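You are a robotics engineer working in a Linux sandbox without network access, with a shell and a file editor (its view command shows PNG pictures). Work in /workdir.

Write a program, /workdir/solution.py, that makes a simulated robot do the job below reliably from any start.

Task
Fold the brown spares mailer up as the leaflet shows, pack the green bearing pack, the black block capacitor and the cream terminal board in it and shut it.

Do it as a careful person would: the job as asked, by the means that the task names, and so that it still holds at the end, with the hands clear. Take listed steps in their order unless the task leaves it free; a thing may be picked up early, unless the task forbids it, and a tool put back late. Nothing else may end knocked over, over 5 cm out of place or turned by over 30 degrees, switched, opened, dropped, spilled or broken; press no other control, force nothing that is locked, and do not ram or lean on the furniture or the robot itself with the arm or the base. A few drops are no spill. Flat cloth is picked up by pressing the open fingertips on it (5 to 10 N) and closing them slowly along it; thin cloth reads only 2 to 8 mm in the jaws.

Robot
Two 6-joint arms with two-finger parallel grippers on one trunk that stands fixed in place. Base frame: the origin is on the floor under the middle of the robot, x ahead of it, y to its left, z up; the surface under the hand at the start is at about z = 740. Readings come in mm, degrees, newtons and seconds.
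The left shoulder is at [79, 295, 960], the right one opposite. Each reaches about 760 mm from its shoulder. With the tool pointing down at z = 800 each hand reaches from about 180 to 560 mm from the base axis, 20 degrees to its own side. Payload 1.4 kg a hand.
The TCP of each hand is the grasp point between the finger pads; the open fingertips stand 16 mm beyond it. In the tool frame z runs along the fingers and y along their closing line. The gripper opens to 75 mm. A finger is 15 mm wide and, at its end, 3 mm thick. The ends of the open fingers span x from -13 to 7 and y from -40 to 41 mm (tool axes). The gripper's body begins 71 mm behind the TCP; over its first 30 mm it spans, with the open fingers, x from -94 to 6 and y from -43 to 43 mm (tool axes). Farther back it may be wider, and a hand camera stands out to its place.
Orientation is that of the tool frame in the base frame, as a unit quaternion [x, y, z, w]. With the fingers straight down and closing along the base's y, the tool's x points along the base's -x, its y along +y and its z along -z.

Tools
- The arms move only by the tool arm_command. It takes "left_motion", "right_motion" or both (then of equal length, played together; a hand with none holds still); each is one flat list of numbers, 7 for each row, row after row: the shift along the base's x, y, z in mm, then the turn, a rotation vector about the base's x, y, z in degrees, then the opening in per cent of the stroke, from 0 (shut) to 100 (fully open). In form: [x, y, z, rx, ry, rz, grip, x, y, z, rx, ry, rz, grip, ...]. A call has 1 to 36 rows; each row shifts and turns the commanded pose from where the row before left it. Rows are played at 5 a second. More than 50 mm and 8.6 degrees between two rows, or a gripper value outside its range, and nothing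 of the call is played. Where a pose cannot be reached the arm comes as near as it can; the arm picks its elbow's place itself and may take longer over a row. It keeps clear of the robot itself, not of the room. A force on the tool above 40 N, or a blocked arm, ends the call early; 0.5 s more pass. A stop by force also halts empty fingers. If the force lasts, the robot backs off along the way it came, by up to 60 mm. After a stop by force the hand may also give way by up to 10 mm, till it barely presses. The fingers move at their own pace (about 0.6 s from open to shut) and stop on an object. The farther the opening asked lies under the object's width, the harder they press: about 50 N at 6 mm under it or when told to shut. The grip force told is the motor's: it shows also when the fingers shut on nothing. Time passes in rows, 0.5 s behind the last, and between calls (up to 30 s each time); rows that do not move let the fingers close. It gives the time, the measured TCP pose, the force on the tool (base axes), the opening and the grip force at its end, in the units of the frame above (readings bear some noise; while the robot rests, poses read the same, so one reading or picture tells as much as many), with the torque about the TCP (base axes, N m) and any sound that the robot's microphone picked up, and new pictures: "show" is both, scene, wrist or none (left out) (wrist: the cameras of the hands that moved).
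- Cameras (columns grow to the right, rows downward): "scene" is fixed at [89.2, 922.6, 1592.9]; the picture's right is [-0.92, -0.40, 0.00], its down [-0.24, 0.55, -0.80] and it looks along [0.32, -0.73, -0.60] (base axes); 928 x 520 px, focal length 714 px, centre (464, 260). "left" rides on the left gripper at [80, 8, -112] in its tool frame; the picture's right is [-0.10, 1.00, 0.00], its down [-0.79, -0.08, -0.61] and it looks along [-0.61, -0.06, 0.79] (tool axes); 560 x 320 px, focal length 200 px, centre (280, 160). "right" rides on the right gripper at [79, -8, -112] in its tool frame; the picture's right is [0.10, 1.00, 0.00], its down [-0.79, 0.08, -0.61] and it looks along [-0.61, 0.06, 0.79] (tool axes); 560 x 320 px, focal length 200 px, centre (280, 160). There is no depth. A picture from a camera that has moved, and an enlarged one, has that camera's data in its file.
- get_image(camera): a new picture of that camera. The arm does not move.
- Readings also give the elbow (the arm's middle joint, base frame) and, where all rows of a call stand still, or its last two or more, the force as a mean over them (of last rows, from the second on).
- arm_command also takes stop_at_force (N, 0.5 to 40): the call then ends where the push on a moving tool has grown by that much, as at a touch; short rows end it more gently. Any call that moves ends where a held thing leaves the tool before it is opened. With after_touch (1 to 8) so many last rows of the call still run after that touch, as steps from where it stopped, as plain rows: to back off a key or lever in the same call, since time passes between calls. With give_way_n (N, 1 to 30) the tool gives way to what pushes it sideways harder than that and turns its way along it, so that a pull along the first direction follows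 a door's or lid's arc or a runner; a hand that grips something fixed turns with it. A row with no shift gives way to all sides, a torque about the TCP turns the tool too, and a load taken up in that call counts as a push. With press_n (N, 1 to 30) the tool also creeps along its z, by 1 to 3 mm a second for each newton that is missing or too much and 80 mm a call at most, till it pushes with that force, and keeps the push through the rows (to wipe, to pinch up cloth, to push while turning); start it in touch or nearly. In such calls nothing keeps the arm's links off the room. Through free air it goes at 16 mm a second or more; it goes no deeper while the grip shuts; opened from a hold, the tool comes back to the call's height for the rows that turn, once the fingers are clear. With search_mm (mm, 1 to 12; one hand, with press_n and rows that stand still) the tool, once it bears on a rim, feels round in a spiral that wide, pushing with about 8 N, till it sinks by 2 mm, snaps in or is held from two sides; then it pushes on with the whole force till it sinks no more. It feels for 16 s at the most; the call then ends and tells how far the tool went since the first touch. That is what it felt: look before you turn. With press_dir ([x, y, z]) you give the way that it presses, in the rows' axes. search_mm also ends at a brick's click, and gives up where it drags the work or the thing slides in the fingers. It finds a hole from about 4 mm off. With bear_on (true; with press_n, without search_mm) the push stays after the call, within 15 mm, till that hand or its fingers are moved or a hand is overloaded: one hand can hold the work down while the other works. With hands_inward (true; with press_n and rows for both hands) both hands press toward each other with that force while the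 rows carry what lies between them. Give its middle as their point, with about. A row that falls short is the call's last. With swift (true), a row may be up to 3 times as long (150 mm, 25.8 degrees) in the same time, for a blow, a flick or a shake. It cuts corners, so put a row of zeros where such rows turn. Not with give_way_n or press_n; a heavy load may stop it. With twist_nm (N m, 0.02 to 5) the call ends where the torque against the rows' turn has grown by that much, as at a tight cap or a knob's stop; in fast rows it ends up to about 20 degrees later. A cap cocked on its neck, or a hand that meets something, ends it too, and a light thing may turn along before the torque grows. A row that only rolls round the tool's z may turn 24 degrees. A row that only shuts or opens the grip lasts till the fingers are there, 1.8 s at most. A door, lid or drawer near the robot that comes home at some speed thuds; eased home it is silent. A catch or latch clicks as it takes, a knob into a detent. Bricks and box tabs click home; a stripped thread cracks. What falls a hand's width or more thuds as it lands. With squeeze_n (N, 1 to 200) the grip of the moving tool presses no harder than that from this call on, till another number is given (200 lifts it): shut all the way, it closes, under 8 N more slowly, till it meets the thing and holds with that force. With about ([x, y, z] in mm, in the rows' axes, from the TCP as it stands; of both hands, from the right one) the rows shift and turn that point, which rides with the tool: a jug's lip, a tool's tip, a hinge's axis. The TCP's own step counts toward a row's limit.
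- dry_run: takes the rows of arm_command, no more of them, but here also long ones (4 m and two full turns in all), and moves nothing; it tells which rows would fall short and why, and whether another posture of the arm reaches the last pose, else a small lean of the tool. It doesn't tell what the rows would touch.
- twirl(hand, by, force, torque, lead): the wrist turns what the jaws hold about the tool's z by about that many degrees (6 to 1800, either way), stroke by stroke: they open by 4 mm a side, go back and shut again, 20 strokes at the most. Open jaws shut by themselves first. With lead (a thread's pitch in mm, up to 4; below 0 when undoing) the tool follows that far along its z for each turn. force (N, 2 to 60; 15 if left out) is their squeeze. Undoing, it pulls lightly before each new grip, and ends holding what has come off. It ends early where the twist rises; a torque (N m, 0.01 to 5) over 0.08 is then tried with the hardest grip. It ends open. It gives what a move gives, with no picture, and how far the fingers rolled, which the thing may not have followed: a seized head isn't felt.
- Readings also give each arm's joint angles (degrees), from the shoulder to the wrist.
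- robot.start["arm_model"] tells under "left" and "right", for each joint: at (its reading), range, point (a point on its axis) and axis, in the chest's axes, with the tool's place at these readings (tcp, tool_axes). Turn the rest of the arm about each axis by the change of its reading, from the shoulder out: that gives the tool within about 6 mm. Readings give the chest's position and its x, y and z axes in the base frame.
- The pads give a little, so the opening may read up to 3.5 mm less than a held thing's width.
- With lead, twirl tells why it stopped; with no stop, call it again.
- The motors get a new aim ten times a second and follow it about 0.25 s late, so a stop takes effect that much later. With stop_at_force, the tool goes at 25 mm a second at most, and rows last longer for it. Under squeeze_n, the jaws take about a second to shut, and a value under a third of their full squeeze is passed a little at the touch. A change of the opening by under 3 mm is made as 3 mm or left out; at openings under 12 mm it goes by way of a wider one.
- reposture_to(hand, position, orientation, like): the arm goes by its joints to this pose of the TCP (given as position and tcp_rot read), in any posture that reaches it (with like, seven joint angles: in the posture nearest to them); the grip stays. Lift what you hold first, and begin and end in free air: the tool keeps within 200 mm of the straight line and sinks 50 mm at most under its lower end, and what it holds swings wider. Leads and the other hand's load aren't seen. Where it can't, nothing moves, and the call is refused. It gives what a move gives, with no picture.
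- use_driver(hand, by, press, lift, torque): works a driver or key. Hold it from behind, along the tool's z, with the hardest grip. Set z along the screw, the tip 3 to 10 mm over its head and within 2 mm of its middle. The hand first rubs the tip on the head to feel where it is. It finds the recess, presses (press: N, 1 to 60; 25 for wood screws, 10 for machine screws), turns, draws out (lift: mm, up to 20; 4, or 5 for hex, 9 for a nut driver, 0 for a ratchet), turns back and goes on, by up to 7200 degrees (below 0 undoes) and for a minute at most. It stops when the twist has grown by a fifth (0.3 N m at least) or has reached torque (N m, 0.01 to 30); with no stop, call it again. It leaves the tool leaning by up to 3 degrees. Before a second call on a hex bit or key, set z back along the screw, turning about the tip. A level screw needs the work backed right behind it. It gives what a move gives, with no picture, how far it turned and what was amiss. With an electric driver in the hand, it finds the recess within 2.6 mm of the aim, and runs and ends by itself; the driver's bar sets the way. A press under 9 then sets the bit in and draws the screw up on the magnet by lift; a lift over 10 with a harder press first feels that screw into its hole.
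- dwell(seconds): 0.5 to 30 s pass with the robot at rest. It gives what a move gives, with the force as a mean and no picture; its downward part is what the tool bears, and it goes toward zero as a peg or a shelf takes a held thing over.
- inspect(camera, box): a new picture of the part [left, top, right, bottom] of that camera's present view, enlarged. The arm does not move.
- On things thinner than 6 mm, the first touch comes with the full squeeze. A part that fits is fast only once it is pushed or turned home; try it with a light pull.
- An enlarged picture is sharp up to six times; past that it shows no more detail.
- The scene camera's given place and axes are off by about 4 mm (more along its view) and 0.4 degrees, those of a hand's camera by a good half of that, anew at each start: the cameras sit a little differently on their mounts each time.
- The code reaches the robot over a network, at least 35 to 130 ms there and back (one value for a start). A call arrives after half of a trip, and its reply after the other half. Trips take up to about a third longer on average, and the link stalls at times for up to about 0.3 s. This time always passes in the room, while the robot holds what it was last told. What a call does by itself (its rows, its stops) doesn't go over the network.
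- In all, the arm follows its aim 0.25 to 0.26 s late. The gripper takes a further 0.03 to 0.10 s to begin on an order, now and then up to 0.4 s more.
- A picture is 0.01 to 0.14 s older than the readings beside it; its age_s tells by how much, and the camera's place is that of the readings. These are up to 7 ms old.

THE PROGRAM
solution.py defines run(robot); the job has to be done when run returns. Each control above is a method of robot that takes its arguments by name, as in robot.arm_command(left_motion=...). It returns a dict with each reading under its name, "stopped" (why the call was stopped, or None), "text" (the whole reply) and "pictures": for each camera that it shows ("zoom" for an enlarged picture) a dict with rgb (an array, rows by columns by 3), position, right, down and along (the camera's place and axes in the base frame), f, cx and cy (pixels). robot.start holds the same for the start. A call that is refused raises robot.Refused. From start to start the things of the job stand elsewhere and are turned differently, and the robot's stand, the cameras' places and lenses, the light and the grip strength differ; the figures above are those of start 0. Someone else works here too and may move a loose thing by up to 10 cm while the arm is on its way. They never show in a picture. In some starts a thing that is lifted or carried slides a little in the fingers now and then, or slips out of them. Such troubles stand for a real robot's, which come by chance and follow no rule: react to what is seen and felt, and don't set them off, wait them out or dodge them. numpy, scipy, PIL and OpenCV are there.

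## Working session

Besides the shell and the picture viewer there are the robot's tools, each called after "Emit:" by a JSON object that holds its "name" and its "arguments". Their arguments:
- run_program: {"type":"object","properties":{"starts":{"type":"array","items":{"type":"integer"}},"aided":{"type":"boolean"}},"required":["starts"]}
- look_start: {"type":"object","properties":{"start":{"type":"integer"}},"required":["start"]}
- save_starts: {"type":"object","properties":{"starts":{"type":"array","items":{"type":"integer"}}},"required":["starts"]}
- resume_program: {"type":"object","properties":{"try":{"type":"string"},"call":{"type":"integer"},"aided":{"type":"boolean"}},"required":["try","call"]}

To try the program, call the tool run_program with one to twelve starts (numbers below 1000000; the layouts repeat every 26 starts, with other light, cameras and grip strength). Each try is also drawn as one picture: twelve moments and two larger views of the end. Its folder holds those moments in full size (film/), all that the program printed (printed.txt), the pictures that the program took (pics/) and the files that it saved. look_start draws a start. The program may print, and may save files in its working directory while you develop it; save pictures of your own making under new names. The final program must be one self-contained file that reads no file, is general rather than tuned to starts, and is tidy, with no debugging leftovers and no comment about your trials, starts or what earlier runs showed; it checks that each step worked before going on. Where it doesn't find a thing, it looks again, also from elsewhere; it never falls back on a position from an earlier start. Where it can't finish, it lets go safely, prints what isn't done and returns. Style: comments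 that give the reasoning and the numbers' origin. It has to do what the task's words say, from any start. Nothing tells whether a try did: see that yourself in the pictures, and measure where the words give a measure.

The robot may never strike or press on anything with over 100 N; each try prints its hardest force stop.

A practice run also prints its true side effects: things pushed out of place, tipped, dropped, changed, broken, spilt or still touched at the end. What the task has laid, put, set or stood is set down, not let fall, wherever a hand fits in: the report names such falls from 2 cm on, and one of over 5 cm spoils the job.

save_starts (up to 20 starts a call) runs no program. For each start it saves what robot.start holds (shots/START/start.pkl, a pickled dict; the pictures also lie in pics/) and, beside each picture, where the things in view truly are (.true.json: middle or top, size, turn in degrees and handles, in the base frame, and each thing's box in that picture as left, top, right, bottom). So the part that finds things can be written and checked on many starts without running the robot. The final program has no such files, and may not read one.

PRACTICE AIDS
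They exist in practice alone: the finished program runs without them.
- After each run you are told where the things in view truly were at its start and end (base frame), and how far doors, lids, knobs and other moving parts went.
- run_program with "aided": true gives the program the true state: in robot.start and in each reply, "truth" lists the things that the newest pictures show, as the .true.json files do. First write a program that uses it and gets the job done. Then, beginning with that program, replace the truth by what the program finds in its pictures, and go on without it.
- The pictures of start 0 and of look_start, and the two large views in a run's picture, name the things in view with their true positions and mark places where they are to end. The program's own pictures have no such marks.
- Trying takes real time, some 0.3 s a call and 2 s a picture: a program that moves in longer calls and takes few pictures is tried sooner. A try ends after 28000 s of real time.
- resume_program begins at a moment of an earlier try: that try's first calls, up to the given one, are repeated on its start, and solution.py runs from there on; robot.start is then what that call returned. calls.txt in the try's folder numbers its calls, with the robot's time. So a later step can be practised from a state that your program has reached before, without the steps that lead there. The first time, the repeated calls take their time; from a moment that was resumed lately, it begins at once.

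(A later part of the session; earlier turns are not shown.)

Emit:
{"name": "run_program", "arguments": {"starts": [18,11,3,5,9,0], "aided": true}}

```text
start 18: the program ran to its end; ended at 209 s after 67 calls; force stops 0; side effects: none; picture: runs/055_start18/film.png
truly, at the start (base frame, mm): brown spares mailer middle [469.0, -72.0, 741.0], turned -87.0 degrees; green bearing pack middle [523.0, 262.0, 749.0], turned -70.0 degrees; brown spares mailer inside top [473.0, -72.0, 743.0], turned -87.0 degrees; black block capacitor middle [696.0, 104.0, 750.0], turned 13.0 degrees; cream terminal board middle [407.0, -386.0, 751.0], turned -152.0 degrees; brown spares mailer right front ear middle [391.0, -186.0, 741.0], turned to -0.0 degrees (shut 90.0, open 0.0); brown spares mailer front wall middle [384.0, -76.0, 741.0], turned to 0.0 degrees (shut 90.0, open 0.0); brown spares mailer right outer wall middle [475.0, -189.0, 741.0], turned to -0.0 degrees (shut 90.0, open 0.0); brown spares mailer left front ear middle [380.0, 33.0, 741.0], turned to -0.0 degrees (shut 90.0, open 0.0); brown spares mailer right wall top middle [477.0, -222.0, 741.0], turned to 0.0 degrees (shut 90.0, open 0.0); brown spares mailer right inner wall middle [478.0, -254.0, 741.0], turned to 0.0 degrees (shut 90.0, open 0.0); brown spares mailer left outer wall middle [463.0, 45.0, 741.0], turned to -0.0 degrees (shut 90.0, open 0.0); brown spares mailer right back ear middle [559.0, -178.0, 741.0], turned to 0.0 degrees (shut 90.0, open 0.0); brown spares mailer back wall middle [555.0, -68.0, 741.0], turned to -0.0 degrees (shut 90.0, open 0.0); brown spares mailer left wall top middle [462.0, 78.0, 741.0], turned to 0.0 degrees (shut 90.0, open 0.0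); brown spares mailer left inner wall middle [460.0, 109.0, 741.0], turned to 0.0 degrees (shut 90.0, open 0.0)
truly, at the end (base frame, mm): brown spares mailer middle [469.0, -72.0, 741.0], turned -87.0 degrees; green bearing pack middle [523.0, 262.0, 749.0], turned -70.0 degrees; brown spares mailer inside top [473.0, -72.0, 743.0], turned -87.0 degrees; black block capacitor middle [677.0, 191.0, 750.0], turned 13.0 degrees; cream terminal board middle [407.0, -386.0, 751.0], turned -152.0 degrees; brown spares mailer right front ear middle [391.0, -186.0, 741.0], turned to -0.0 degrees (shut 90.0, open 0.0); brown spares mailer front wall middle [384.0, -76.0, 741.0], turned to 0.0 degrees (shut 90.0, open 0.0); brown spares mailer right wall top middle [477.0, -222.0, 741.0], turned to 0.0 degrees (shut 90.0, open 0.0); brown spares mailer right outer wall middle [475.0, -189.0, 741.0], turned to -0.0 degrees (shut 90.0, open 0.0); brown spares mailer right inner wall middle [478.0, -254.0, 741.0], turned to 0.0 degrees (shut 90.0, open 0.0); brown spares mailer left inner wall middle [460.0, 109.0, 741.0], turned to 0.0 degrees (shut 90.0, open 0.0); brown spares mailer left front ear middle [380.0, 33.0, 741.0], turned to -0.0 degrees (shut 90.0, open 0.0); brown spares mailer left wall top middle [462.0, 78.0, 741.0], turned to 0.0 degrees (shut 90.0, open 0.0); brown spares mailer left outer wall middle [463.0, 45.0, 741.0], turned to -0.0 degrees (shut 90.0, open 0.0); brown spares mailer right back ear middle [559.0, -178.0, 741.0], turned to 0.0 degrees (shut 90.0, open 0.0); brown spares mailer back wall middle [555.0, -68.0, 741.0], turned to -0.0 degrees (shut 90.0, open 0.0)
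truly, parts that move: brown spares mailer right front ear turns from 90 (shut) to 0 (open) degrees: -0 at the start, -0 to -0 on the way, -0 at the end; brown spares mailer front wall turns from 90 (shut) to 0 (open) degrees: 0 at the start, 0 to 0 on the way, 0 at the end; brown spares mailer right outer wall turns from 90 (shut) to 0 (open) degrees: -0 at the start, -0 to -0 on the way, -0 at the end; brown spares mailer left front ear turns from 90 (shut) to 0 (open) degrees: -0 at the start, -0 to -0 on the way, -0 at the end; brown spares mailer right wall top turns from 90 (shut) to 0 (open) degrees: 0 at the start, 0 to 0 on the way, 0 at the end; brown spares mailer right inner wall turns from 90 (shut) to 0 (open) degrees: 0 at the start, 0 to 0 on the way, 0 at the end; brown spares mailer left outer wall turns from 90 (shut) to 0 (open) degrees: -0 at the start, -0 to -0 on the way, -0 at the end; brown spares mailer right back ear turns from 90 (shut) to 0 (open) degrees: 0 at the start, 0 to 0 on the way, 0 at the end
FAILED ~~~~^^^^^^^^^^^^^^^^^^^^^^^^^^^^
  File "solution.py", line 1262, in pick
    raise Stuck(f"the {part.name} could not be picked up")
<run_path>.Stuck: the black block capacitor could not be picked up

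start 11: the program ran to its end; ended at 321 s after 156 calls; force stops 0; side effects: none; picture: runs/055_start11/film.png
truly, at the start (base frame, mm): brown spares mailer middle [435.0, 146.0, 741.0], turned -99.0 degrees; green bearing pack middle [474.0, 382.0, 749.0], turned 94.0 degrees; brown spares mailer inside top [439.0, 145.0, 743.0], turned -99.0 degrees; black block capacitor middle [624.0, 225.0, 753.0], turned 132.0 degrees; cream terminal board middle [526.0, -251.0, 751.0], turned -37.0 degrees; brown spares mailer right front ear middle [335.0, 51.0, 742.0], turned to -0.0 degrees (shut 90.0, open 0.0); brown spares mailer right inner wall middle [407.0, -34.0, 741.0], turned to 0.0 degrees (shut 90.0, open 0.0); brown spares mailer right wall top middle [412.0, -2.0, 741.0], turned to -0.0 degrees (shut 90.0, open 0.0); brown spares mailer left front ear middle [369.0, 268.0, 742.0], turned to 0.0 degrees (shut 90.0, open 0.0); brown spares mailer right outer wall middle [417.0, 30.0, 741.0], turned to -0.0 degrees (shut 90.0, open 0.0); brown spares mailer left outer wall middle [454.0, 262.0, 742.0], turned to 0.0 degrees (shut 90.0, open 0.0); brown spares mailer left wall top middle [459.0, 294.0, 742.0], turned to -0.0 degrees (shut 90.0, open 0.0); brown spares mailer front wall middle [351.0, 159.0, 742.0], turned to -0.0 degrees (shut 90.0, open 0.0); brown spares mailer left inner wall middle [464.0, 325.0, 742.0], turned to -0.0 degrees (shut 90.0, open 0.0); brown spares mailer right back ear middle [501.0, 24.0, 741.0], turned to 0.0 degrees (shut 90.0, open 0.0); brown spares mailer left back ear middle [536.0, 241.0, 742.0], turned to 0.0 degrees (shut 90.0, open 0.0)
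truly, at the end (base frame, mm): brown spares mailer middle [403.0, -14.0, 742.0], turned -92.0 degrees; green bearing pack middle [478.0, 391.0, 749.0], turned 102.0 degrees; brown spares mailer inside top [407.0, -15.0, 743.0], turned -92.0 degrees; black block capacitor middle [571.0, 330.0, 750.0], turned -176.0 degrees; cream terminal board middle [523.0, -339.0, 751.0], turned -93.0 degrees; brown spares mailer right front ear middle [316.0, -121.0, 749.0], turned to 0.1 degrees (shut 90.0, open 0.0); brown spares mailer right inner wall middle [397.0, -196.0, 742.0], turned to 0.0 degrees (shut 90.0, open 0.0); brown spares mailer right wall top middle [398.0, -164.0, 742.0], turned to 0.0 degrees (shut 90.0, open 0.0); brown spares mailer left front ear middle [324.0, 98.0, 749.0], turned to 0.2 degrees (shut 90.0, open 0.0); brown spares mailer left inner wall middle [410.0, 167.0, 742.0], turned to -0.0 degrees (shut 90.0, open 0.0); brown spares mailer right outer wall middle [399.0, -132.0, 742.0], turned to 0.1 degrees (shut 90.0, open 0.0); brown spares mailer left wall top middle [409.0, 135.0, 742.0], turned to -0.0 degrees (shut 90.0, open 0.0); brown spares mailer left outer wall middle [408.0, 103.0, 742.0], turned to 0.0 degrees (shut 90.0, open 0.0); brown spares mailer front wall middle [319.0, -11.0, 749.0], turned to 15.9 degrees (shut 90.0, open 0.0); brown spares mailer right back ear middle [483.0, -127.0, 742.0], turned to 0.1 degrees (shut 90.0, open 0.0); brown spares mailer left back ear middle [491.0, 92.0, 742.0], turned to 0.1 degrees (shut 90.0, open 0.0)
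truly, parts that move: brown spares mailer right front ear turns from 90 (shut) to 0 (open) degrees: -0 at the start, -0 to 0.1 on the way, 0.1 at the end; brown spares mailer right inner wall turns from 90 (shut) to 0 (open) degrees: 0 at the start, 0 to 0 on the way, 0 at the end; brown spares mailer right wall top turns from 90 (shut) to 0 (open) degrees: -0 at the start, -0 to -0 on the way, 0 at the end; brown spares mailer left front ear turns from 90 (shut) to 0 (open) degrees: 0 at the start, 0 to 0.2 on the way, 0.2 at the end; brown spares mailer right outer wall turns from 90 (shut) to 0 (open) degrees: -0 at the start, -0 to 0.2 on the way, 0.1 at the end; brown spares mailer left outer wall turns from 90 (shut) to 0 (open) degrees: 0 at the start, 0 to 0.1 on the way, 0 at the end; brown spares mailer left wall top turns from 90 (shut) to 0 (open) degrees: -0 at the start, -0 to 0.1 on the way, -0 at the end; brown spares mailer front wall turns from 90 (shut) to 0 (open) degrees: -0 at the start, -0.1 to 15.9 on the way, 15.9 at the end
FAILED ~~~~~~~^^^^^^^^^^^^^^^^^^^^^^^^^^^^^^^^^^^^^^^^
  File "solution.py", line 1565, in fold
    raise Stuck(f"the {short[0]} did not stay folded")
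<run_path>.Stuck: the left lid wing did not stay folded

start 3: the program ran to its end; ended at 771 s after 361 calls; force stops 1, the hardest at 40 N; side effects: none; picture: runs/055_start3/film.png
truly, at the start (base frame, mm): brown spares mailer middle [348.0, -19.0, 742.0], turned 146.0 degrees; green bearing pack middle [305.0, 221.0, 749.0], turned 139.0 degrees; brown spares mailer inside top [346.0, -22.0, 743.0], turned 146.0 degrees; black block capacitor middle [423.0, 243.0, 750.0], turned -169.0 degrees; cream terminal board middle [347.0, -373.0, 751.0], turned -84.0 degrees; brown spares mailer right front ear middle [303.0, 112.0, 742.0], turned to -0.0 degrees (shut 90.0, open 0.0); brown spares mailer right outer wall middle [250.0, 46.0, 742.0], turned to -0.0 degrees (shut 90.0, open 0.0); brown spares mailer right wall top middle [223.0, 64.0, 742.0], turned to -0.0 degrees (shut 90.0, open 0.0); brown spares mailer right inner wall middle [197.0, 82.0, 742.0], turned to -0.0 degrees (shut 90.0, open 0.0); brown spares mailer front wall middle [395.0, 52.0, 742.0], turned to -0.0 degrees (shut 90.0, open 0.0); brown spares mailer back wall middle [300.0, -90.0, 742.0], turned to -0.1 degrees (shut 90.0, open 0.0); brown spares mailer lid middle [254.0, -160.0, 742.0], turned to -0.0 degrees (shut 90.0, open 0.0); brown spares mailer left lid wing middle [335.0, -215.0, 742.0], turned to -0.0 degrees (shut 90.0, open 0.0); brown spares mailer left back ear middle [393.0, -150.0, 742.0], turned to -0.0 degrees (shut 90.0, open 0.0); brown spares mailer tuck flap middle [210.0, -227.0, 742.0], turned to 0.0 degrees (shut 90.0, open 0.0); brown spares mailer right lid wing middle [172.0, -106.0, 742.0], turned to -0.0 degrees (shut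 90.0, open 0.0)
truly, at the end (base frame, mm): brown spares mailer middle [383.0, -30.0, 796.0], turned -85.0 degrees; green bearing pack middle [483.0, 325.0, 749.0], turned -176.0 degrees; brown spares mailer inside top [386.0, -30.0, 793.0], turned -85.0 degrees; black block capacitor middle [567.0, 321.0, 750.0], turned -178.0 degrees; cream terminal board middle [347.0, -373.0, 751.0], turned -84.0 degrees; brown spares mailer right front ear middle [411.0, -114.0, 840.0], turned to 86.5 degrees (shut 90.0, open 0.0); brown spares mailer right inner wall middle [409.0, -208.0, 799.0], turned to 17.1 degrees (shut 90.0, open 0.0); brown spares mailer right wall top middle [398.0, -179.0, 796.0], turned to 0.8 degrees (shut 90.0, open 0.0); brown spares mailer left front ear middle [396.0, 59.0, 840.0], turned to 85.3 degrees (shut 90.0, open 0.0); brown spares mailer right outer wall middle [394.0, -147.0, 796.0], turned to 1.1 degrees (shut 90.0, open 0.0); brown spares mailer front wall middle [394.0, -29.0, 863.0], turned to 80.6 degrees (shut 90.0, open 0.0); brown spares mailer left wall top middle [418.0, 100.0, 809.0], turned to 16.6 degrees (shut 90.0, open 0.0); brown spares mailer left outer wall middle [395.0, 79.0, 802.0], turned to 50.5 degrees (shut 90.0, open 0.0); brown spares mailer left inner wall middle [441.0, 82.0, 815.0], turned to 71.3 degrees (shut 90.0, open 0.0); brown spares mailer right back ear middle [434.0, -113.0, 766.0], turned to 83.7 degrees (shut 90.0, open 0.0); brown spares mailer left back ear middle [418.0, 62.0, 766.0], turned to 82.0 degrees (shut 90.0, open 0.0)
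truly, parts that move: brown spares mailer right front ear turns from 90 (shut) to 0 (open) degrees: -0 at the start, -10.2 to 154.6 on the way, 86.5 at the end; brown spares mailer right outer wall turns from 90 (shut) to 0 (open) degrees: -0 at the start, -0.1 to 3.7 on the way, 1.1 at the end; brown spares mailer right wall top turns from 90 (shut) to 0 (open) degrees: -0 at the start, -0 to 11.3 on the way, 0.8 at the end; brown spares mailer right inner wall turns from 90 (shut) to 0 (open) degrees: -0 at the start, -0.5 to 44.2 on the way, 17.1 at the end; brown spares mailer front wall turns from 90 (shut) to 0 (open) degrees: -0 at the start, -0 to 139.7 on the way, 80.6 at the end; brown spares mailer back wall turns from 90 (shut) to 0 (open) degrees: -0.1 at the start, -0.1 to 134.6 on the way, 74 at the end; brown spares mailer lid turns from 90 (shut) to 0 (open) degrees: -0 at the start, -10.6 to 4.7 on the way, -1.9 at the end; brown spares mailer left lid wing turns from 90 (shut) to 0 (open) degrees: -0 at the start, -0 to 36.9 on the way, 17.1 at the end
FAILED )
    ~~~~~~~~~^^^^^^^^^^^^^^^^^^^^^^^^^^^^^^^^^^^^^^^^^^^^
  File "solution.py", line 1127, in look
    raise Stuck("the mailer was lost from sight")
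<run_path>.Stuck: the mailer was lost from sight

start 5: the program ran to its end; ended at 320 s after 154 calls; force stops 0; side effects: none; picture: runs/055_start5/film.png
truly, at the start (base frame, mm): brown spares mailer middle [412.0, 86.0, 742.0], turned -84.0 degrees; green bearing pack middle [565.0, 330.0, 749.0], turned -128.0 degrees; brown spares mailer inside top [416.0, 87.0, 743.0], turned -84.0 degrees; black block capacitor middle [476.0, 472.0, 750.0], turned -70.0 degrees; cream terminal board middle [504.0, -232.0, 751.0], turned 81.0 degrees; brown spares mailer right front ear middle [340.0, -32.0, 742.0], turned to -0.0 degrees (shut 90.0, open 0.0); brown spares mailer front wall middle [327.0, 78.0, 742.0], turned to -0.0 degrees (shut 90.0, open 0.0); brown spares mailer left inner wall middle [393.0, 267.0, 742.0], turned to -0.0 degrees (shut 90.0, open 0.0); brown spares mailer left front ear middle [317.0, 187.0, 742.0], turned to -0.0 degrees (shut 90.0, open 0.0); brown spares mailer left wall top middle [396.0, 235.0, 742.0], turned to -0.0 degrees (shut 90.0, open 0.0); brown spares mailer right outer wall middle [424.0, -30.0, 742.0], turned to -0.0 degrees (shut 90.0, open 0.0); brown spares mailer left outer wall middle [400.0, 203.0, 742.0], turned to -0.0 degrees (shut 90.0, open 0.0); brown spares mailer right wall top middle [428.0, -63.0, 742.0], turned to -0.0 degrees (shut 90.0, open 0.0); brown spares mailer right inner wall middle [431.0, -94.0, 742.0], turned to -0.0 degrees (shut 90.0, open 0.0); brown spares mailer left back ear middle [484.0, 204.0, 742.0], turned to -0.0 degrees (shut 90.0, open 0.0); brown spares mailer right back ear middle [507.0, -14.0, 742.0], turned to -0.0 degrees (shut 90.0,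 open 0.0)
truly, at the end (base frame, mm): brown spares mailer middle [405.0, 17.0, 742.0], turned -92.0 degrees; green bearing pack middle [565.0, 330.0, 749.0], turned -128.0 degrees; brown spares mailer inside top [409.0, 17.0, 743.0], turned -92.0 degrees; black block capacitor middle [476.0, 472.0, 750.0], turned -70.0 degrees; cream terminal board middle [499.0, -325.0, 751.0], turned 85.0 degrees; brown spares mailer left front ear middle [326.0, 129.0, 750.0], turned to 0.1 degrees (shut 90.0, open 0.0); brown spares mailer left inner wall middle [411.0, 198.0, 742.0], turned to 0.0 degrees (shut 90.0, open 0.0); brown spares mailer right front ear middle [318.0, -90.0, 750.0], turned to 0.2 degrees (shut 90.0, open 0.0); brown spares mailer left wall top middle [410.0, 166.0, 742.0], turned to 0.0 degrees (shut 90.0, open 0.0); brown spares mailer right inner wall middle [399.0, -165.0, 742.0], turned to -0.0 degrees (shut 90.0, open 0.0); brown spares mailer left outer wall middle [409.0, 134.0, 742.0], turned to 0.0 degrees (shut 90.0, open 0.0); brown spares mailer right wall top middle [400.0, -133.0, 742.0], turned to -0.0 degrees (shut 90.0, open 0.0); brown spares mailer right outer wall middle [401.0, -101.0, 742.0], turned to 0.3 degrees (shut 90.0, open 0.0); brown spares mailer front wall middle [321.0, 19.0, 750.0], turned to 18.3 degrees (shut 90.0, open 0.0); brown spares mailer left back ear middle [492.0, 124.0, 742.0], turned to 0.0 degrees (shut 90.0, open 0.0); brown spares mailer right back ear middle [485.0, -96.0, 742.0], turned to 0.2 degrees (shut 90.0, open 0.0)
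truly, parts that move: brown spares mailer right front ear turns from 90 (shut) to 0 (open) degrees: -0 at the start, -0 to 0.2 on the way, 0.2 at the end; brown spares mailer front wall turns from 90 (shut) to 0 (open) degrees: -0 at the start, -0 to 37.9 on the way, 18.3 at the end; brown spares mailer left inner wall turns from 90 (shut) to 0 (open) degrees: -0 at the start, -0 to -0 on the way, 0 at the end; brown spares mailer left front ear turns from 90 (shut) to 0 (open) degrees: -0 at the start, -0 to 0.1 on the way, 0.1 at the end; brown spares mailer left wall top turns from 90 (shut) to 0 (open) degrees: -0 at the start, -0 to -0 on the way, 0 at the end; brown spares mailer right outer wall turns from 90 (shut) to 0 (open) degrees: -0 at the start, -0 to 0.7 on the way, 0.3 at the end; brown spares mailer left outer wall turns from 90 (shut) to 0 (open) degrees: -0 at the start, -0 to 0.2 on the way, 0 at the end; brown spares mailer right wall top turns from 90 (shut) to 0 (open) degrees: -0 at the start, -0 to -0 on the way, -0 at the end
FAILED ~~~~~~^^^^^^^^^^^^^^^^^^^^^^^^^^^^^^^^^^^^^^^^
  File "solution.py", line 1565, in fold
    raise Stuck(f"the {short[0]} did not stay folded")
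<run_path>.Stuck: the right lid wing did not stay folded

start 9: the program ran to its end; ended at 796 s after 384 calls; force stops 0; side effects: none; picture: runs/055_start9/film.png
truly, at the start (base frame, mm): brown spares mailer middle [405.0, 148.0, 742.0], turned -166.0 degrees; green bearing pack middle [332.0, 437.0, 749.0], turned 170.0 degrees; brown spares mailer inside top [405.0, 144.0, 743.0], turned -166.0 degrees; black block capacitor middle [499.0, 367.0, 750.0], turned -144.0 degrees; cream terminal board middle [266.0, -216.0, 751.0], turned -49.0 degrees; brown spares mailer right back ear middle [319.0, 40.0, 742.0], turned to -0.0 degrees (shut 90.0, open 0.0); brown spares mailer right lid wing middle [351.0, -41.0, 742.0], turned to -0.0 degrees (shut 90.0, open 0.0); brown spares mailer right wall top middle [259.0, 111.0, 742.0], turned to -0.0 degrees (shut 90.0, open 0.0); brown spares mailer right inner wall middle [228.0, 104.0, 742.0], turned to -0.0 degrees (shut 90.0, open 0.0); brown spares mailer right outer wall middle [291.0, 119.0, 742.0], turned to -0.0 degrees (shut 90.0, open 0.0); brown spares mailer back wall middle [425.0, 65.0, 742.0], turned to -0.1 degrees (shut 90.0, open 0.0); brown spares mailer lid middle [446.0, -16.0, 742.0], turned to -0.0 degrees (shut 90.0, open 0.0); brown spares mailer right front ear middle [277.0, 203.0, 742.0], turned to -0.0 degrees (shut 90.0, open 0.0); brown spares mailer tuck flap middle [466.0, -94.0, 742.0], turned to 0.0 degrees (shut 90.0, open 0.0); brown spares mailer front wall middle [384.0, 231.0, 742.0], turned to -0.0 degrees (shut 90.0, open 0.0); brown spares mailer left lid wing middle [541.0, 7.0, 742.0], turned to -0.0 degrees (shut 90.0, open 0.0)
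truly, at the end (base frame, mm): brown spares mailer middle [421.0, 0.0, 741.0], turned -94.0 degrees; green bearing pack middle [420.0, 40.0, 752.0], turned -4.0 degrees; brown spares mailer inside top [425.0, 0.0, 743.0], turned -94.0 degrees; black block capacitor middle [419.0, -6.0, 753.0], turned 175.0 degrees; cream terminal board middle [413.0, -45.0, 754.0], turned 175.0 degrees; brown spares mailer right wall top middle [415.0, -85.0, 800.0], turned to 81.3 degrees (shut 90.0, open 0.0); brown spares mailer left wall top middle [426.0, 85.0, 800.0], turned to 83.3 degrees (shut 90.0, open 0.0); brown spares mailer right front ear middle [384.0, -83.0, 769.0], turned to 89.5 degrees (shut 90.0, open 0.0); brown spares mailer right outer wall middle [415.0, -88.0, 771.0], turned to 89.6 degrees (shut 90.0, open 0.0); brown spares mailer right inner wall middle [416.0, -81.0, 772.0], turned to 97.9 degrees (shut 90.0, open 0.0); brown spares mailer right lid wing middle [417.0, -74.0, 776.0], turned to 96.8 degrees (shut 90.0, open 0.0); brown spares mailer left outer wall middle [427.0, 88.0, 771.0], turned to 89.6 degrees (shut 90.0, open 0.0); brown spares mailer left lid wing middle [426.0, 76.0, 776.0], turned to 93.4 degrees (shut 90.0, open 0.0); brown spares mailer left inner wall middle [426.0, 81.0, 772.0], turned to 95.9 degrees (shut 90.0, open 0.0); brown spares mailer right back ear middle [446.0, -87.0, 769.0], turned to 89.5 degrees (shut 90.0, open 0.0); brown spares mailer lid middle [421.0, 0.0, 797.0], turned to 91.4 degrees (shut 90.0, open 0.0)
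truly, parts that move: brown spares mailer right back ear turns from 90 (shut) to 0 (open) degrees: -0 at the start, -4.8 to 150.5 on the way, 89.5 at the end; brown spares mailer right lid wing turns from 90 (shut) to 0 (open) degrees: -0 at the start, -1.4 to 166.3 on the way, 96.8 at the end; brown spares mailer right wall top turns from 90 (shut) to 0 (open) degrees: -0 at the start, -0 to 98.6 on the way, 81.3 at the end; brown spares mailer right inner wall turns from 90 (shut) to 0 (open) degrees: -0 at the start, -0.2 to 101.2 on the way, 97.9 at the end; brown spares mailer right outer wall turns from 90 (shut) to 0 (open) degrees: -0 at the start, -0.2 to 90.4 on the way, 89.6 at the end; brown spares mailer back wall turns from 90 (shut) to 0 (open) degrees: -0.1 at the start, -0.1 to 137.1 on the way, 91 at the end; brown spares mailer lid turns from 90 (shut) to 0 (open) degrees: -0 at the start, -18.9 to 91.4 on the way, 91.4 at the end; brown spares mailer right front ear turns from 90 (shut) to 0 (open) degrees: -0 at the start, -27.9 to 148.3 on the way, 89.5 at the end

start 0: the program ran to its end; ended at 426 s after 212 calls; force stops 0; side effects: none; picture: runs/055_start0/film.png
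truly, at the start (base frame, mm): brown spares mailer middle [395.0, -4.0, 742.0], turned -66.0 degrees; green bearing pack middle [532.0, 241.0, 749.0], turned 15.0 degrees; brown spares mailer inside top [399.0, -2.0, 743.0], turned -66.0 degrees; black block capacitor middle [444.0, 214.0, 750.0], turned 22.0 degrees; cream terminal board middle [334.0, -248.0, 751.0], turned -71.0 degrees; brown spares mailer left inner wall middle [322.0, 162.0, 742.0], turned to -0.0 degrees (shut 90.0, open 0.0); brown spares mailer front wall middle [317.0, -38.0, 742.0], turned to -0.0 degrees (shut 90.0, open 0.0); brown spares mailer right front ear middle [362.0, -138.0, 742.0], turned to -0.0 degrees (shut 90.0, open 0.0); brown spares mailer left wall top middle [334.0, 133.0, 742.0], turned to -0.0 degrees (shut 90.0, open 0.0); brown spares mailer left outer wall middle [347.0, 104.0, 742.0], turned to -0.0 degrees (shut 90.0, open 0.0); brown spares mailer left back ear middle [428.0, 131.0, 742.0], turned to -0.0 degrees (shut 90.0, open 0.0); brown spares mailer right outer wall middle [443.0, -111.0, 742.0], turned to -0.0 degrees (shut 90.0, open 0.0); brown spares mailer right wall top middle [456.0, -141.0, 742.0], turned to -0.0 degrees (shut 90.0, open 0.0); brown spares mailer left front ear middle [274.0, 63.0, 742.0], turned to -0.0 degrees (shut 90.0, open 0.0); brown spares mailer right inner wall middle [468.0, -170.0, 742.0], turned to -0.0 degrees (shut 90.0, open 0.0); brown spares mailer left lid wing middle [511.0, 155.0, 742.0], turned to -0.0 degrees (shut 90.0, open 0.0)
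truly, at the end (base frame, mm): brown spares mailer middle [392.0, -2.0, 742.0], turned -85.0 degrees; green bearing pack middle [568.0, 325.0, 749.0], turned 3.0 degrees; brown spares mailer inside top [396.0, -1.0, 743.0], turned -85.0 degrees; black block capacitor middle [489.0, 329.0, 750.0], turned 2.0 degrees; cream terminal board middle [329.0, -358.0, 751.0], turned -103.0 degrees; brown spares mailer left inner wall middle [376.0, 179.0, 742.0], turned to 0.1 degrees (shut 90.0, open 0.0); brown spares mailer left front ear middle [300.0, 100.0, 751.0], turned to 0.1 degrees (shut 90.0, open 0.0); brown spares mailer right front ear middle [320.0, -118.0, 751.0], turned to 0.1 degrees (shut 90.0, open 0.0); brown spares mailer left wall top middle [379.0, 148.0, 742.0], turned to -0.2 degrees (shut 90.0, open 0.0); brown spares mailer right inner wall middle [409.0, -182.0, 742.0], turned to 0.1 degrees (shut 90.0, open 0.0); brown spares mailer left outer wall middle [382.0, 115.0, 742.0], turned to 0.0 degrees (shut 90.0, open 0.0); brown spares mailer right wall top middle [406.0, -151.0, 742.0], turned to -0.0 degrees (shut 90.0, open 0.0); brown spares mailer right outer wall middle [403.0, -119.0, 742.0], turned to 0.0 degrees (shut 90.0, open 0.0); brown spares mailer left back ear middle [466.0, 116.0, 742.0], turned to 0.3 degrees (shut 90.0, open 0.0); brown spares mailer front wall middle [309.0, -9.0, 751.0], turned to 19.2 degrees (shut 90.0, open 0.0); brown spares mailer right back ear middle [486.0, -103.0, 742.0], turned to 0.1 degrees (shut 90.0, open 0.0)
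truly, parts that move: brown spares mailer left inner wall turns from 90 (shut) to 0 (open) degrees: -0 at the start, -0 to 0.1 on the way, 0.1 at the end; brown spares mailer front wall turns from 90 (shut) to 0 (open) degrees: -0 at the start, -0 to 45.6 on the way, 19.2 at the end; brown spares mailer right front ear turns from 90 (shut) to 0 (open) degrees: -0 at the start, -0 to 0.1 on the way, 0.1 at the end; brown spares mailer left wall top turns from 90 (shut) to 0 (open) degrees: -0 at the start, -0.2 to -0 on the way, -0.2 at the end; brown spares mailer left outer wall turns from 90 (shut) to 0 (open) degrees: -0 at the start, -0 to 0.1 on the way, 0 at the end; brown spares mailer left back ear turns from 90 (shut) to 0 (open) degrees: -0 at the start, -0 to 0.3 on the way, 0.3 at the end; brown spares mailer right outer wall turns from 90 (shut) to 0 (open) degrees: -0 at the start, -0 to 0.3 on the way, 0 at the end; brown spares mailer right wall top turns from 90 (shut) to 0 (open) degrees: -0 at the start, -0.1 to -0 on the way, -0 at the end
FAILED ~~~~~~^^^^^^^^^^^^^^^^^^^^^^^^^^^^^^^^^^^^^^^^
  File "solution.py", line 1565, in fold
    raise Stuck(f"the {short[0]} did not stay folded")
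<run_path>.Stuck: the right lid wing did not stay folded
```

```bash
cd /workdir; for s in 11 5 0; do echo "=== $s"; sed -n '/CHECKPOINT placed/,$p' runs/055_start$s/log.txt | grep -v "File\|~~~\|^    [a-z]" | cut -c1-150 | head -62; done
```

```text
=== 11
CHECKPOINT placed call 78
== <function run.<locals>.<lambda> at 0x7fb96a136700> done, cpu 0
lean 0 landed 7.3 -5.3
slid 2 -6.8 0.4
gap 74.0 miss [-0.1 -3.6  2.7]
[rolled] c87 t214 box(413,-3,-89,tilt0) FW16
      r tip [ 41.2 -56.8  16.2] miss [ 3.8 -5.2  6.7] F [  0.4  -2.8 -18.3] dq [ 0.  -1.2  1.4  0.8  0.1  0.4] gap 56.2
[look FW] c92 t221 box(413,-3,-89,tilt0) 
      share 0.92 (412,-2,-89) FW18 | d(-0.5,0.4,-0.1) 
CHECKPOINT prised call 92
lean 35 landed 6.8 -0.9
slid 3 -6.0 -0.3
  !! 99 stopped in row 6 (left hand): the arm was blocked (hand on something outside); the commanded pose is now the measured one
TROUBLE Stopped('stopped in row 6 (left hand): the arm was blocked (hand on something outside); the commanded pose is now the measured one')
[look LLW] c105 t240 box(412,-6,-90,tilt0) 
      share 0.92 (411,-5,-90) LLW-1 | d(-1.3,0.5,-0.3) 
RETRY ['left lid wing']
lean 35 landed 5.3 -1.1
slid 3 -3.7 -0.7
  !! 111 stopped in row 6 (left hand): the arm was blocked (hand on something outside); the commanded pose is now the measured one
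TROUBLE Stopped('stopped in row 6 (left hand): the arm was blocked (hand on something outside); the commanded pose is now the measured one')
[look LLW] c117 t260 box(411,-8,-91,tilt0) 
      share 0.92 (410,-7,-91) LLW-1 | d(-1.0,0.6,0.0) 
RETRY ['left lid wing']
lean 35 landed 6.3 -1.1
slid 3 -3.6 -0.8
  !! 123 stopped in row 7 (left hand): the arm was blocked (hand on something outside); the commanded pose is now the measured one
TROUBLE Stopped('stopped in row 7 (left hand): the arm was blocked (hand on something outside); the commanded pose is now the measured one')
[look LLW] c129 t280 box(410,-9,-92,tilt0) 
      share 0.92 (410,-9,-92) LLW-1 | d(-0.4,-0.2,0.3) 
RETRY ['left lid wing']
lean 40 landed 8.0 -1.2
slid 3 -2.2 -0.7
  !! 137 stopped in row 7 (left hand): the arm was blocked (hand on something outside); the commanded pose is now the measured one
TROUBLE Stopped('stopped in row 7 (left hand): the arm was blocked (hand on something outside); the commanded pose is now the measured one')
[look LLW] c143 t302 box(407,-11,-92,tilt0) 
      share 0.94 (407,-10,-92) LLW-0 | d(0.1,0.2,-0.0) 
RETRY ['left lid wing']
Traceback (most recent call last):
<run_path>.Stuck: the left lid wing did not stay folded

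[failed] c146 t302 box(407,-11,-92,tilt0) 
      r tip [207.1 -94.3 281.2] miss [ 0.  -0.  -0.1] F [-0.   0.  -0.1] dq [ 0.  0.  0. -0.  0. -0.] gap 75.0
before [-1.3  2.1 -5.1  2.3 -2.8 -0.7]
before [ 0.  0. -0. -0. -0.  0.]
after [-0.4  0.7 -0.9  0.5 -0.8 -0.6]
after [ 0.  -0.7 -0.1  0.5 -0.2  0.1]
moved [ 0.3 -0.5 -0.7  0.5 -0.7 -1.1]
moved [ 0.7 -0.5 -0.9  0.6 -0.6 -0.5]
== <function run.<locals>.<lambda> at 0x7fb96a136700> done, cpu 0
=== 5
CHECKPOINT placed call 56
== <function run.<locals>.<lambda> at 0x7f0d97066700> done, cpu 0
lean 5 landed 6.6 -5.2
slid 2 -5.8 -0.9
gap 74.1 miss [-1.1  0.3  1.7]
[rolled] c65 t195 box(399,2,-93,tilt0) FW38
      r tip [ 43.9 -65.   18.3] miss [1.1 2.  5.1] F [ -0.1  -0.8 -15.3] dq [-0.3 -0.9  0.4  0.1  0.1  0.1] gap 54.0
  !! 66 right hand out of reach, approached as far as the arm can: row 1 (row 1: joint 4 at its end (1 is at the shoulder); short by 0.0 mm and 6.0 de
TROUBLE Stopped('an arm fell short of its pose')
  !! 68 right hand out of reach, approached as far as the arm can: row 1 (row 1: joint 4 at its end (1 is at the shoulder); short by 60.0 mm and 6.0 d
[look FW] c74 t203 box(401,2,-93,tilt0) FW18
      share 0.94 (400,1,-93) FW16 | d(-0.8,-0.7,0.1) 
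CHECKPOINT prised call 74
lean 35 landed 6.4 0.9
slid 4 -1.9 1.0
  !! 83 stopped in row 4 (right hand): the arm was blocked (hand on something outside); the commanded pose is now the measured one
TROUBLE Stopped('stopped in row 4 (right hand): the arm was blocked (hand on something outside); the commanded pose is now the measured one')
[look RLW] c89 t230 box(400,2,-93,tilt0) 
      share 0.96 (399,2,-93) RLW1 | d(-0.2,-0.4,0.3) 
RETRY ['right lid wing']
lean 40 landed 7.3 0.7
slid 7 -6.4 0.9
  !! 102 stopped in row 6 (right hand): the arm was blocked (hand on something outside); the commanded pose is now the measured one
TROUBLE Stopped('stopped in row 6 (right hand): the arm was blocked (hand on something outside); the commanded pose is now the measured one')
[look RLW] c108 t254 box(398,6,-92,tilt0) 
      share 0.96 (397,6,-92) RLW-0 | d(-0.1,-0.2,0.4) 
RETRY ['right lid wing']
lean 40 landed 6.5 0.5
slid 5 -2.2 0.9
  !! 118 stopped in row 7 (right hand): the arm was blocked (hand on something outside); the commanded pose is now the measured one
TROUBLE Stopped('stopped in row 7 (right hand): the arm was blocked (hand on something outside); the commanded pose is now the measured one')
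[look RLW] c124 t277 box(397,7,-92,tilt0) 
      share 0.96 (397,6,-92) RLW-0 | d(0.1,-1.5,0.4) 
RETRY ['right lid wing']
lean 40 landed 5.4 0.5
slid 6 -2.3 0.8
  !! 135 stopped in row 7 (right hand): the arm was blocked (hand on something outside); the commanded pose is now the measured one
TROUBLE Stopped('stopped in row 7 (right hand): the arm was blocked (hand on something outside); the commanded pose is now the measured one')
[look RLW] c141 t301 box(397,7,-92,tilt0) 
      share 0.96 (396,6,-92) RLW0 | d(-0.1,-1.2,0.3) 
RETRY ['right lid wing']
Traceback (most recent call last):
<run_path>.Stuck: the right lid wing did not stay folded

[failed] c144 t301 box(397,7,-92,tilt0) 
      r tip [ 237.7 -104.1  284.4] miss [-5.4  9.4  5.5] F [-0.6 -3.3 12.3] dq [-1.6  3.2 -4.   1.5 -3.  -0.8] gap 74.9
before [ 0. -0.  0.  0. -0.  0.]
before [-1.7  2.8 -5.6  2.1 -3.3 -0.6]
after [-0.1  0.3 -0.5 -0.1 -0.2 -0.3]
after [-0.5  0.8 -1.4  1.1 -0.9 -0.5]
moved [ 0.3 -0.6 -0.9  0.5 -0.9 -0.7]
moved [ 0.3 -0.6 -1.2  1.1 -1.  -0.8]
== <function run.<locals>.<lambda> at 0x7f0d97066700> done, cpu 0
=== 0
CHECKPOINT placed call 79
== <function run.<locals>.<lambda> at 0x7f14efbce700> done, cpu 0
lean 10 landed 4.8 1.3
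slid 3 -5.6 1.1
gap 73.7 miss [0.8 1.1 0.1]
[rolled] c86 t210 box(388,-8,-87,tilt0) 
      r tip [ 43.4 -53.3  17.6] miss [  1.6 -10.    6.2] F [ -0.3  -2.4 -16.1] dq [ 0.1 -0.4  0.5  2.1 -0.9 -0. ] gap 51.2
[look FW] c91 t216 box(388,-8,-87,tilt0) 
      share 0.97 (388,-8,-87) FW0 | d(0.5,0.1,-0.0) 
RETRY ['front wall']
lean 20 landed 8.1 1.5
slid 7 -6.6 1.1
gap 74.4 miss [1.2 8.3 0.2]
[rolled] c105 t241 box(396,-7,-86,tilt0) FW46
      r tip [ 50.2 -59.8  23.5] miss [-5.2 -1.2  2.5] F [ -0.8  -1.4 -17. ] dq [ 0.  -0.  -0.2  0.1 -1.6 -0.1] gap 63.6
[look FW] c110 t248 box(397,-7,-86,tilt0) FW19
      share 0.97 (397,-6,-86) FW18 | d(0.2,0.3,-0.1) 
CHECKPOINT prised call 110
lean 35 landed 7.7 0.4
slid 3 -4.2 0.7
gap 74.1 miss [ 5.4 -3.5  3.5]
[rolled] c120 t269 box(395,-10,-87,tilt0) LLW36
      l tip [ 87.2 156.4   0.3] miss [-10.4  17.6  23. ] F [  0.7   1.3 -12.6] dq [ 0.2 -3.6  3.  -5.2  1.8 -0. ] gap 61.5
[look LLW] c125 t276 box(395,-10,-87,tilt0) LLW18
      share 0.96 (395,-9,-87) LLW16 | d(0.2,0.4,-0.1) 
felt -0.5114743157440502
[under] c133 t290 box(395,-10,-87,tilt0) LLW36
      l tip [ 94.5 153.5   5.3] miss [-2.5  2.1  1.1] F [-2.6  0.5 -0.7] dq [ 0.3  0.1 -0.4 -0.2  0.3  0.4] gap 0.0
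[lifted] c134 t292 box(395,-10,-87,tilt0) LLW20
      l tip [88.9 93.4 94.2] miss [ 3.1  1.3 -5.5] F [ 0.8 -1.3  0.4] dq [-0.3  0.4  0.3 -0.7  0.3 -1. ] gap 0.0
[flat] c135 t297 box(395,-10,-87,tilt0) 
      l tip [69.2  8.3 18.4] miss [-3.2 18.5 16.2] F [-0.5  0.  -0.6] dq [-0.5 -1.2 -1.1 -3.  -1.1  1.1] gap 0.0
[look BW] c140 t313 box(395,-10,-87,tilt0) 
      share 0.95 (395,-10,-87) BW1 lid-1 LLW18 RLW-0 | d(0.1,-0.0,-0.2) 
RETRY ['back wall']
lean 35 landed 5.8 0.9
slid 3 -3.9 1.0
  !! 147 stopped in row 6 (right hand): the arm was blocked (hand on something outside); the commanded pose is now the measured one
TROUBLE Stopped('stopped in row 6 (right hand): the arm was blocked (hand on something outside); the commanded pose is now the measured one')
[look RLW] c153 t338 box(394,-8,-86,tilt0) 
      share 0.97 (393,-7,-87) RLW-0 | d(-0.6,0.4,-0.6) 
RETRY ['right lid wing']
lean 35 landed 6.4 0.6
slid 4 -4.7 0.7
  !! 162 stopped in row 6 (right hand): the arm was blocked (hand on something outside); the commanded pose is now the measured one
TROUBLE Stopped('stopped in row 6 (right hand): the arm was blocked (hand on something outside); the commanded pose is now the measured one')
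[look RLW] c168 t360 box(392,-6,-86,tilt0) 
      share 0.97 (392,-6,-86) RLW-0 | d(0.0,0.1,0.1) 
RETRY ['right lid wing']
lean 40 landed 7.2 0.4
slid 4 -4.9 0.6
  !! 177 stopped in row 7 (right hand): the arm was blocked (hand on something outside); the commanded pose is now the measured one
TROUBLE Stopped('stopped in row 7 (right hand): the arm was blocked (hand on something outside); the commanded pose is now the measured one')
[look RLW] c183 t383 box(391,-4,-85,tilt0) 
      share 0.97 (390,-3,-85) RLW-0 | d(-0.5,0.4,-0.3) 
RETRY ['right lid wing']
lean 40 landed 6.1 0.2
slid 5 -2.3 0.6
  !! 193 stopped in row 7 (right hand): the arm was blocked (hand on something outside); the commanded pose is now the measured one
TROUBLE Stopped('stopped in row 7 (right hand): the arm was blocked (hand on something outside); the commanded pose is now the measured one')
[look RLW] c199 t406 box(388,-3,-85,tilt0) 
      share 0.98 (388,-3,-85) RLW0 | d(0.6,0.2,-0.1) 
```

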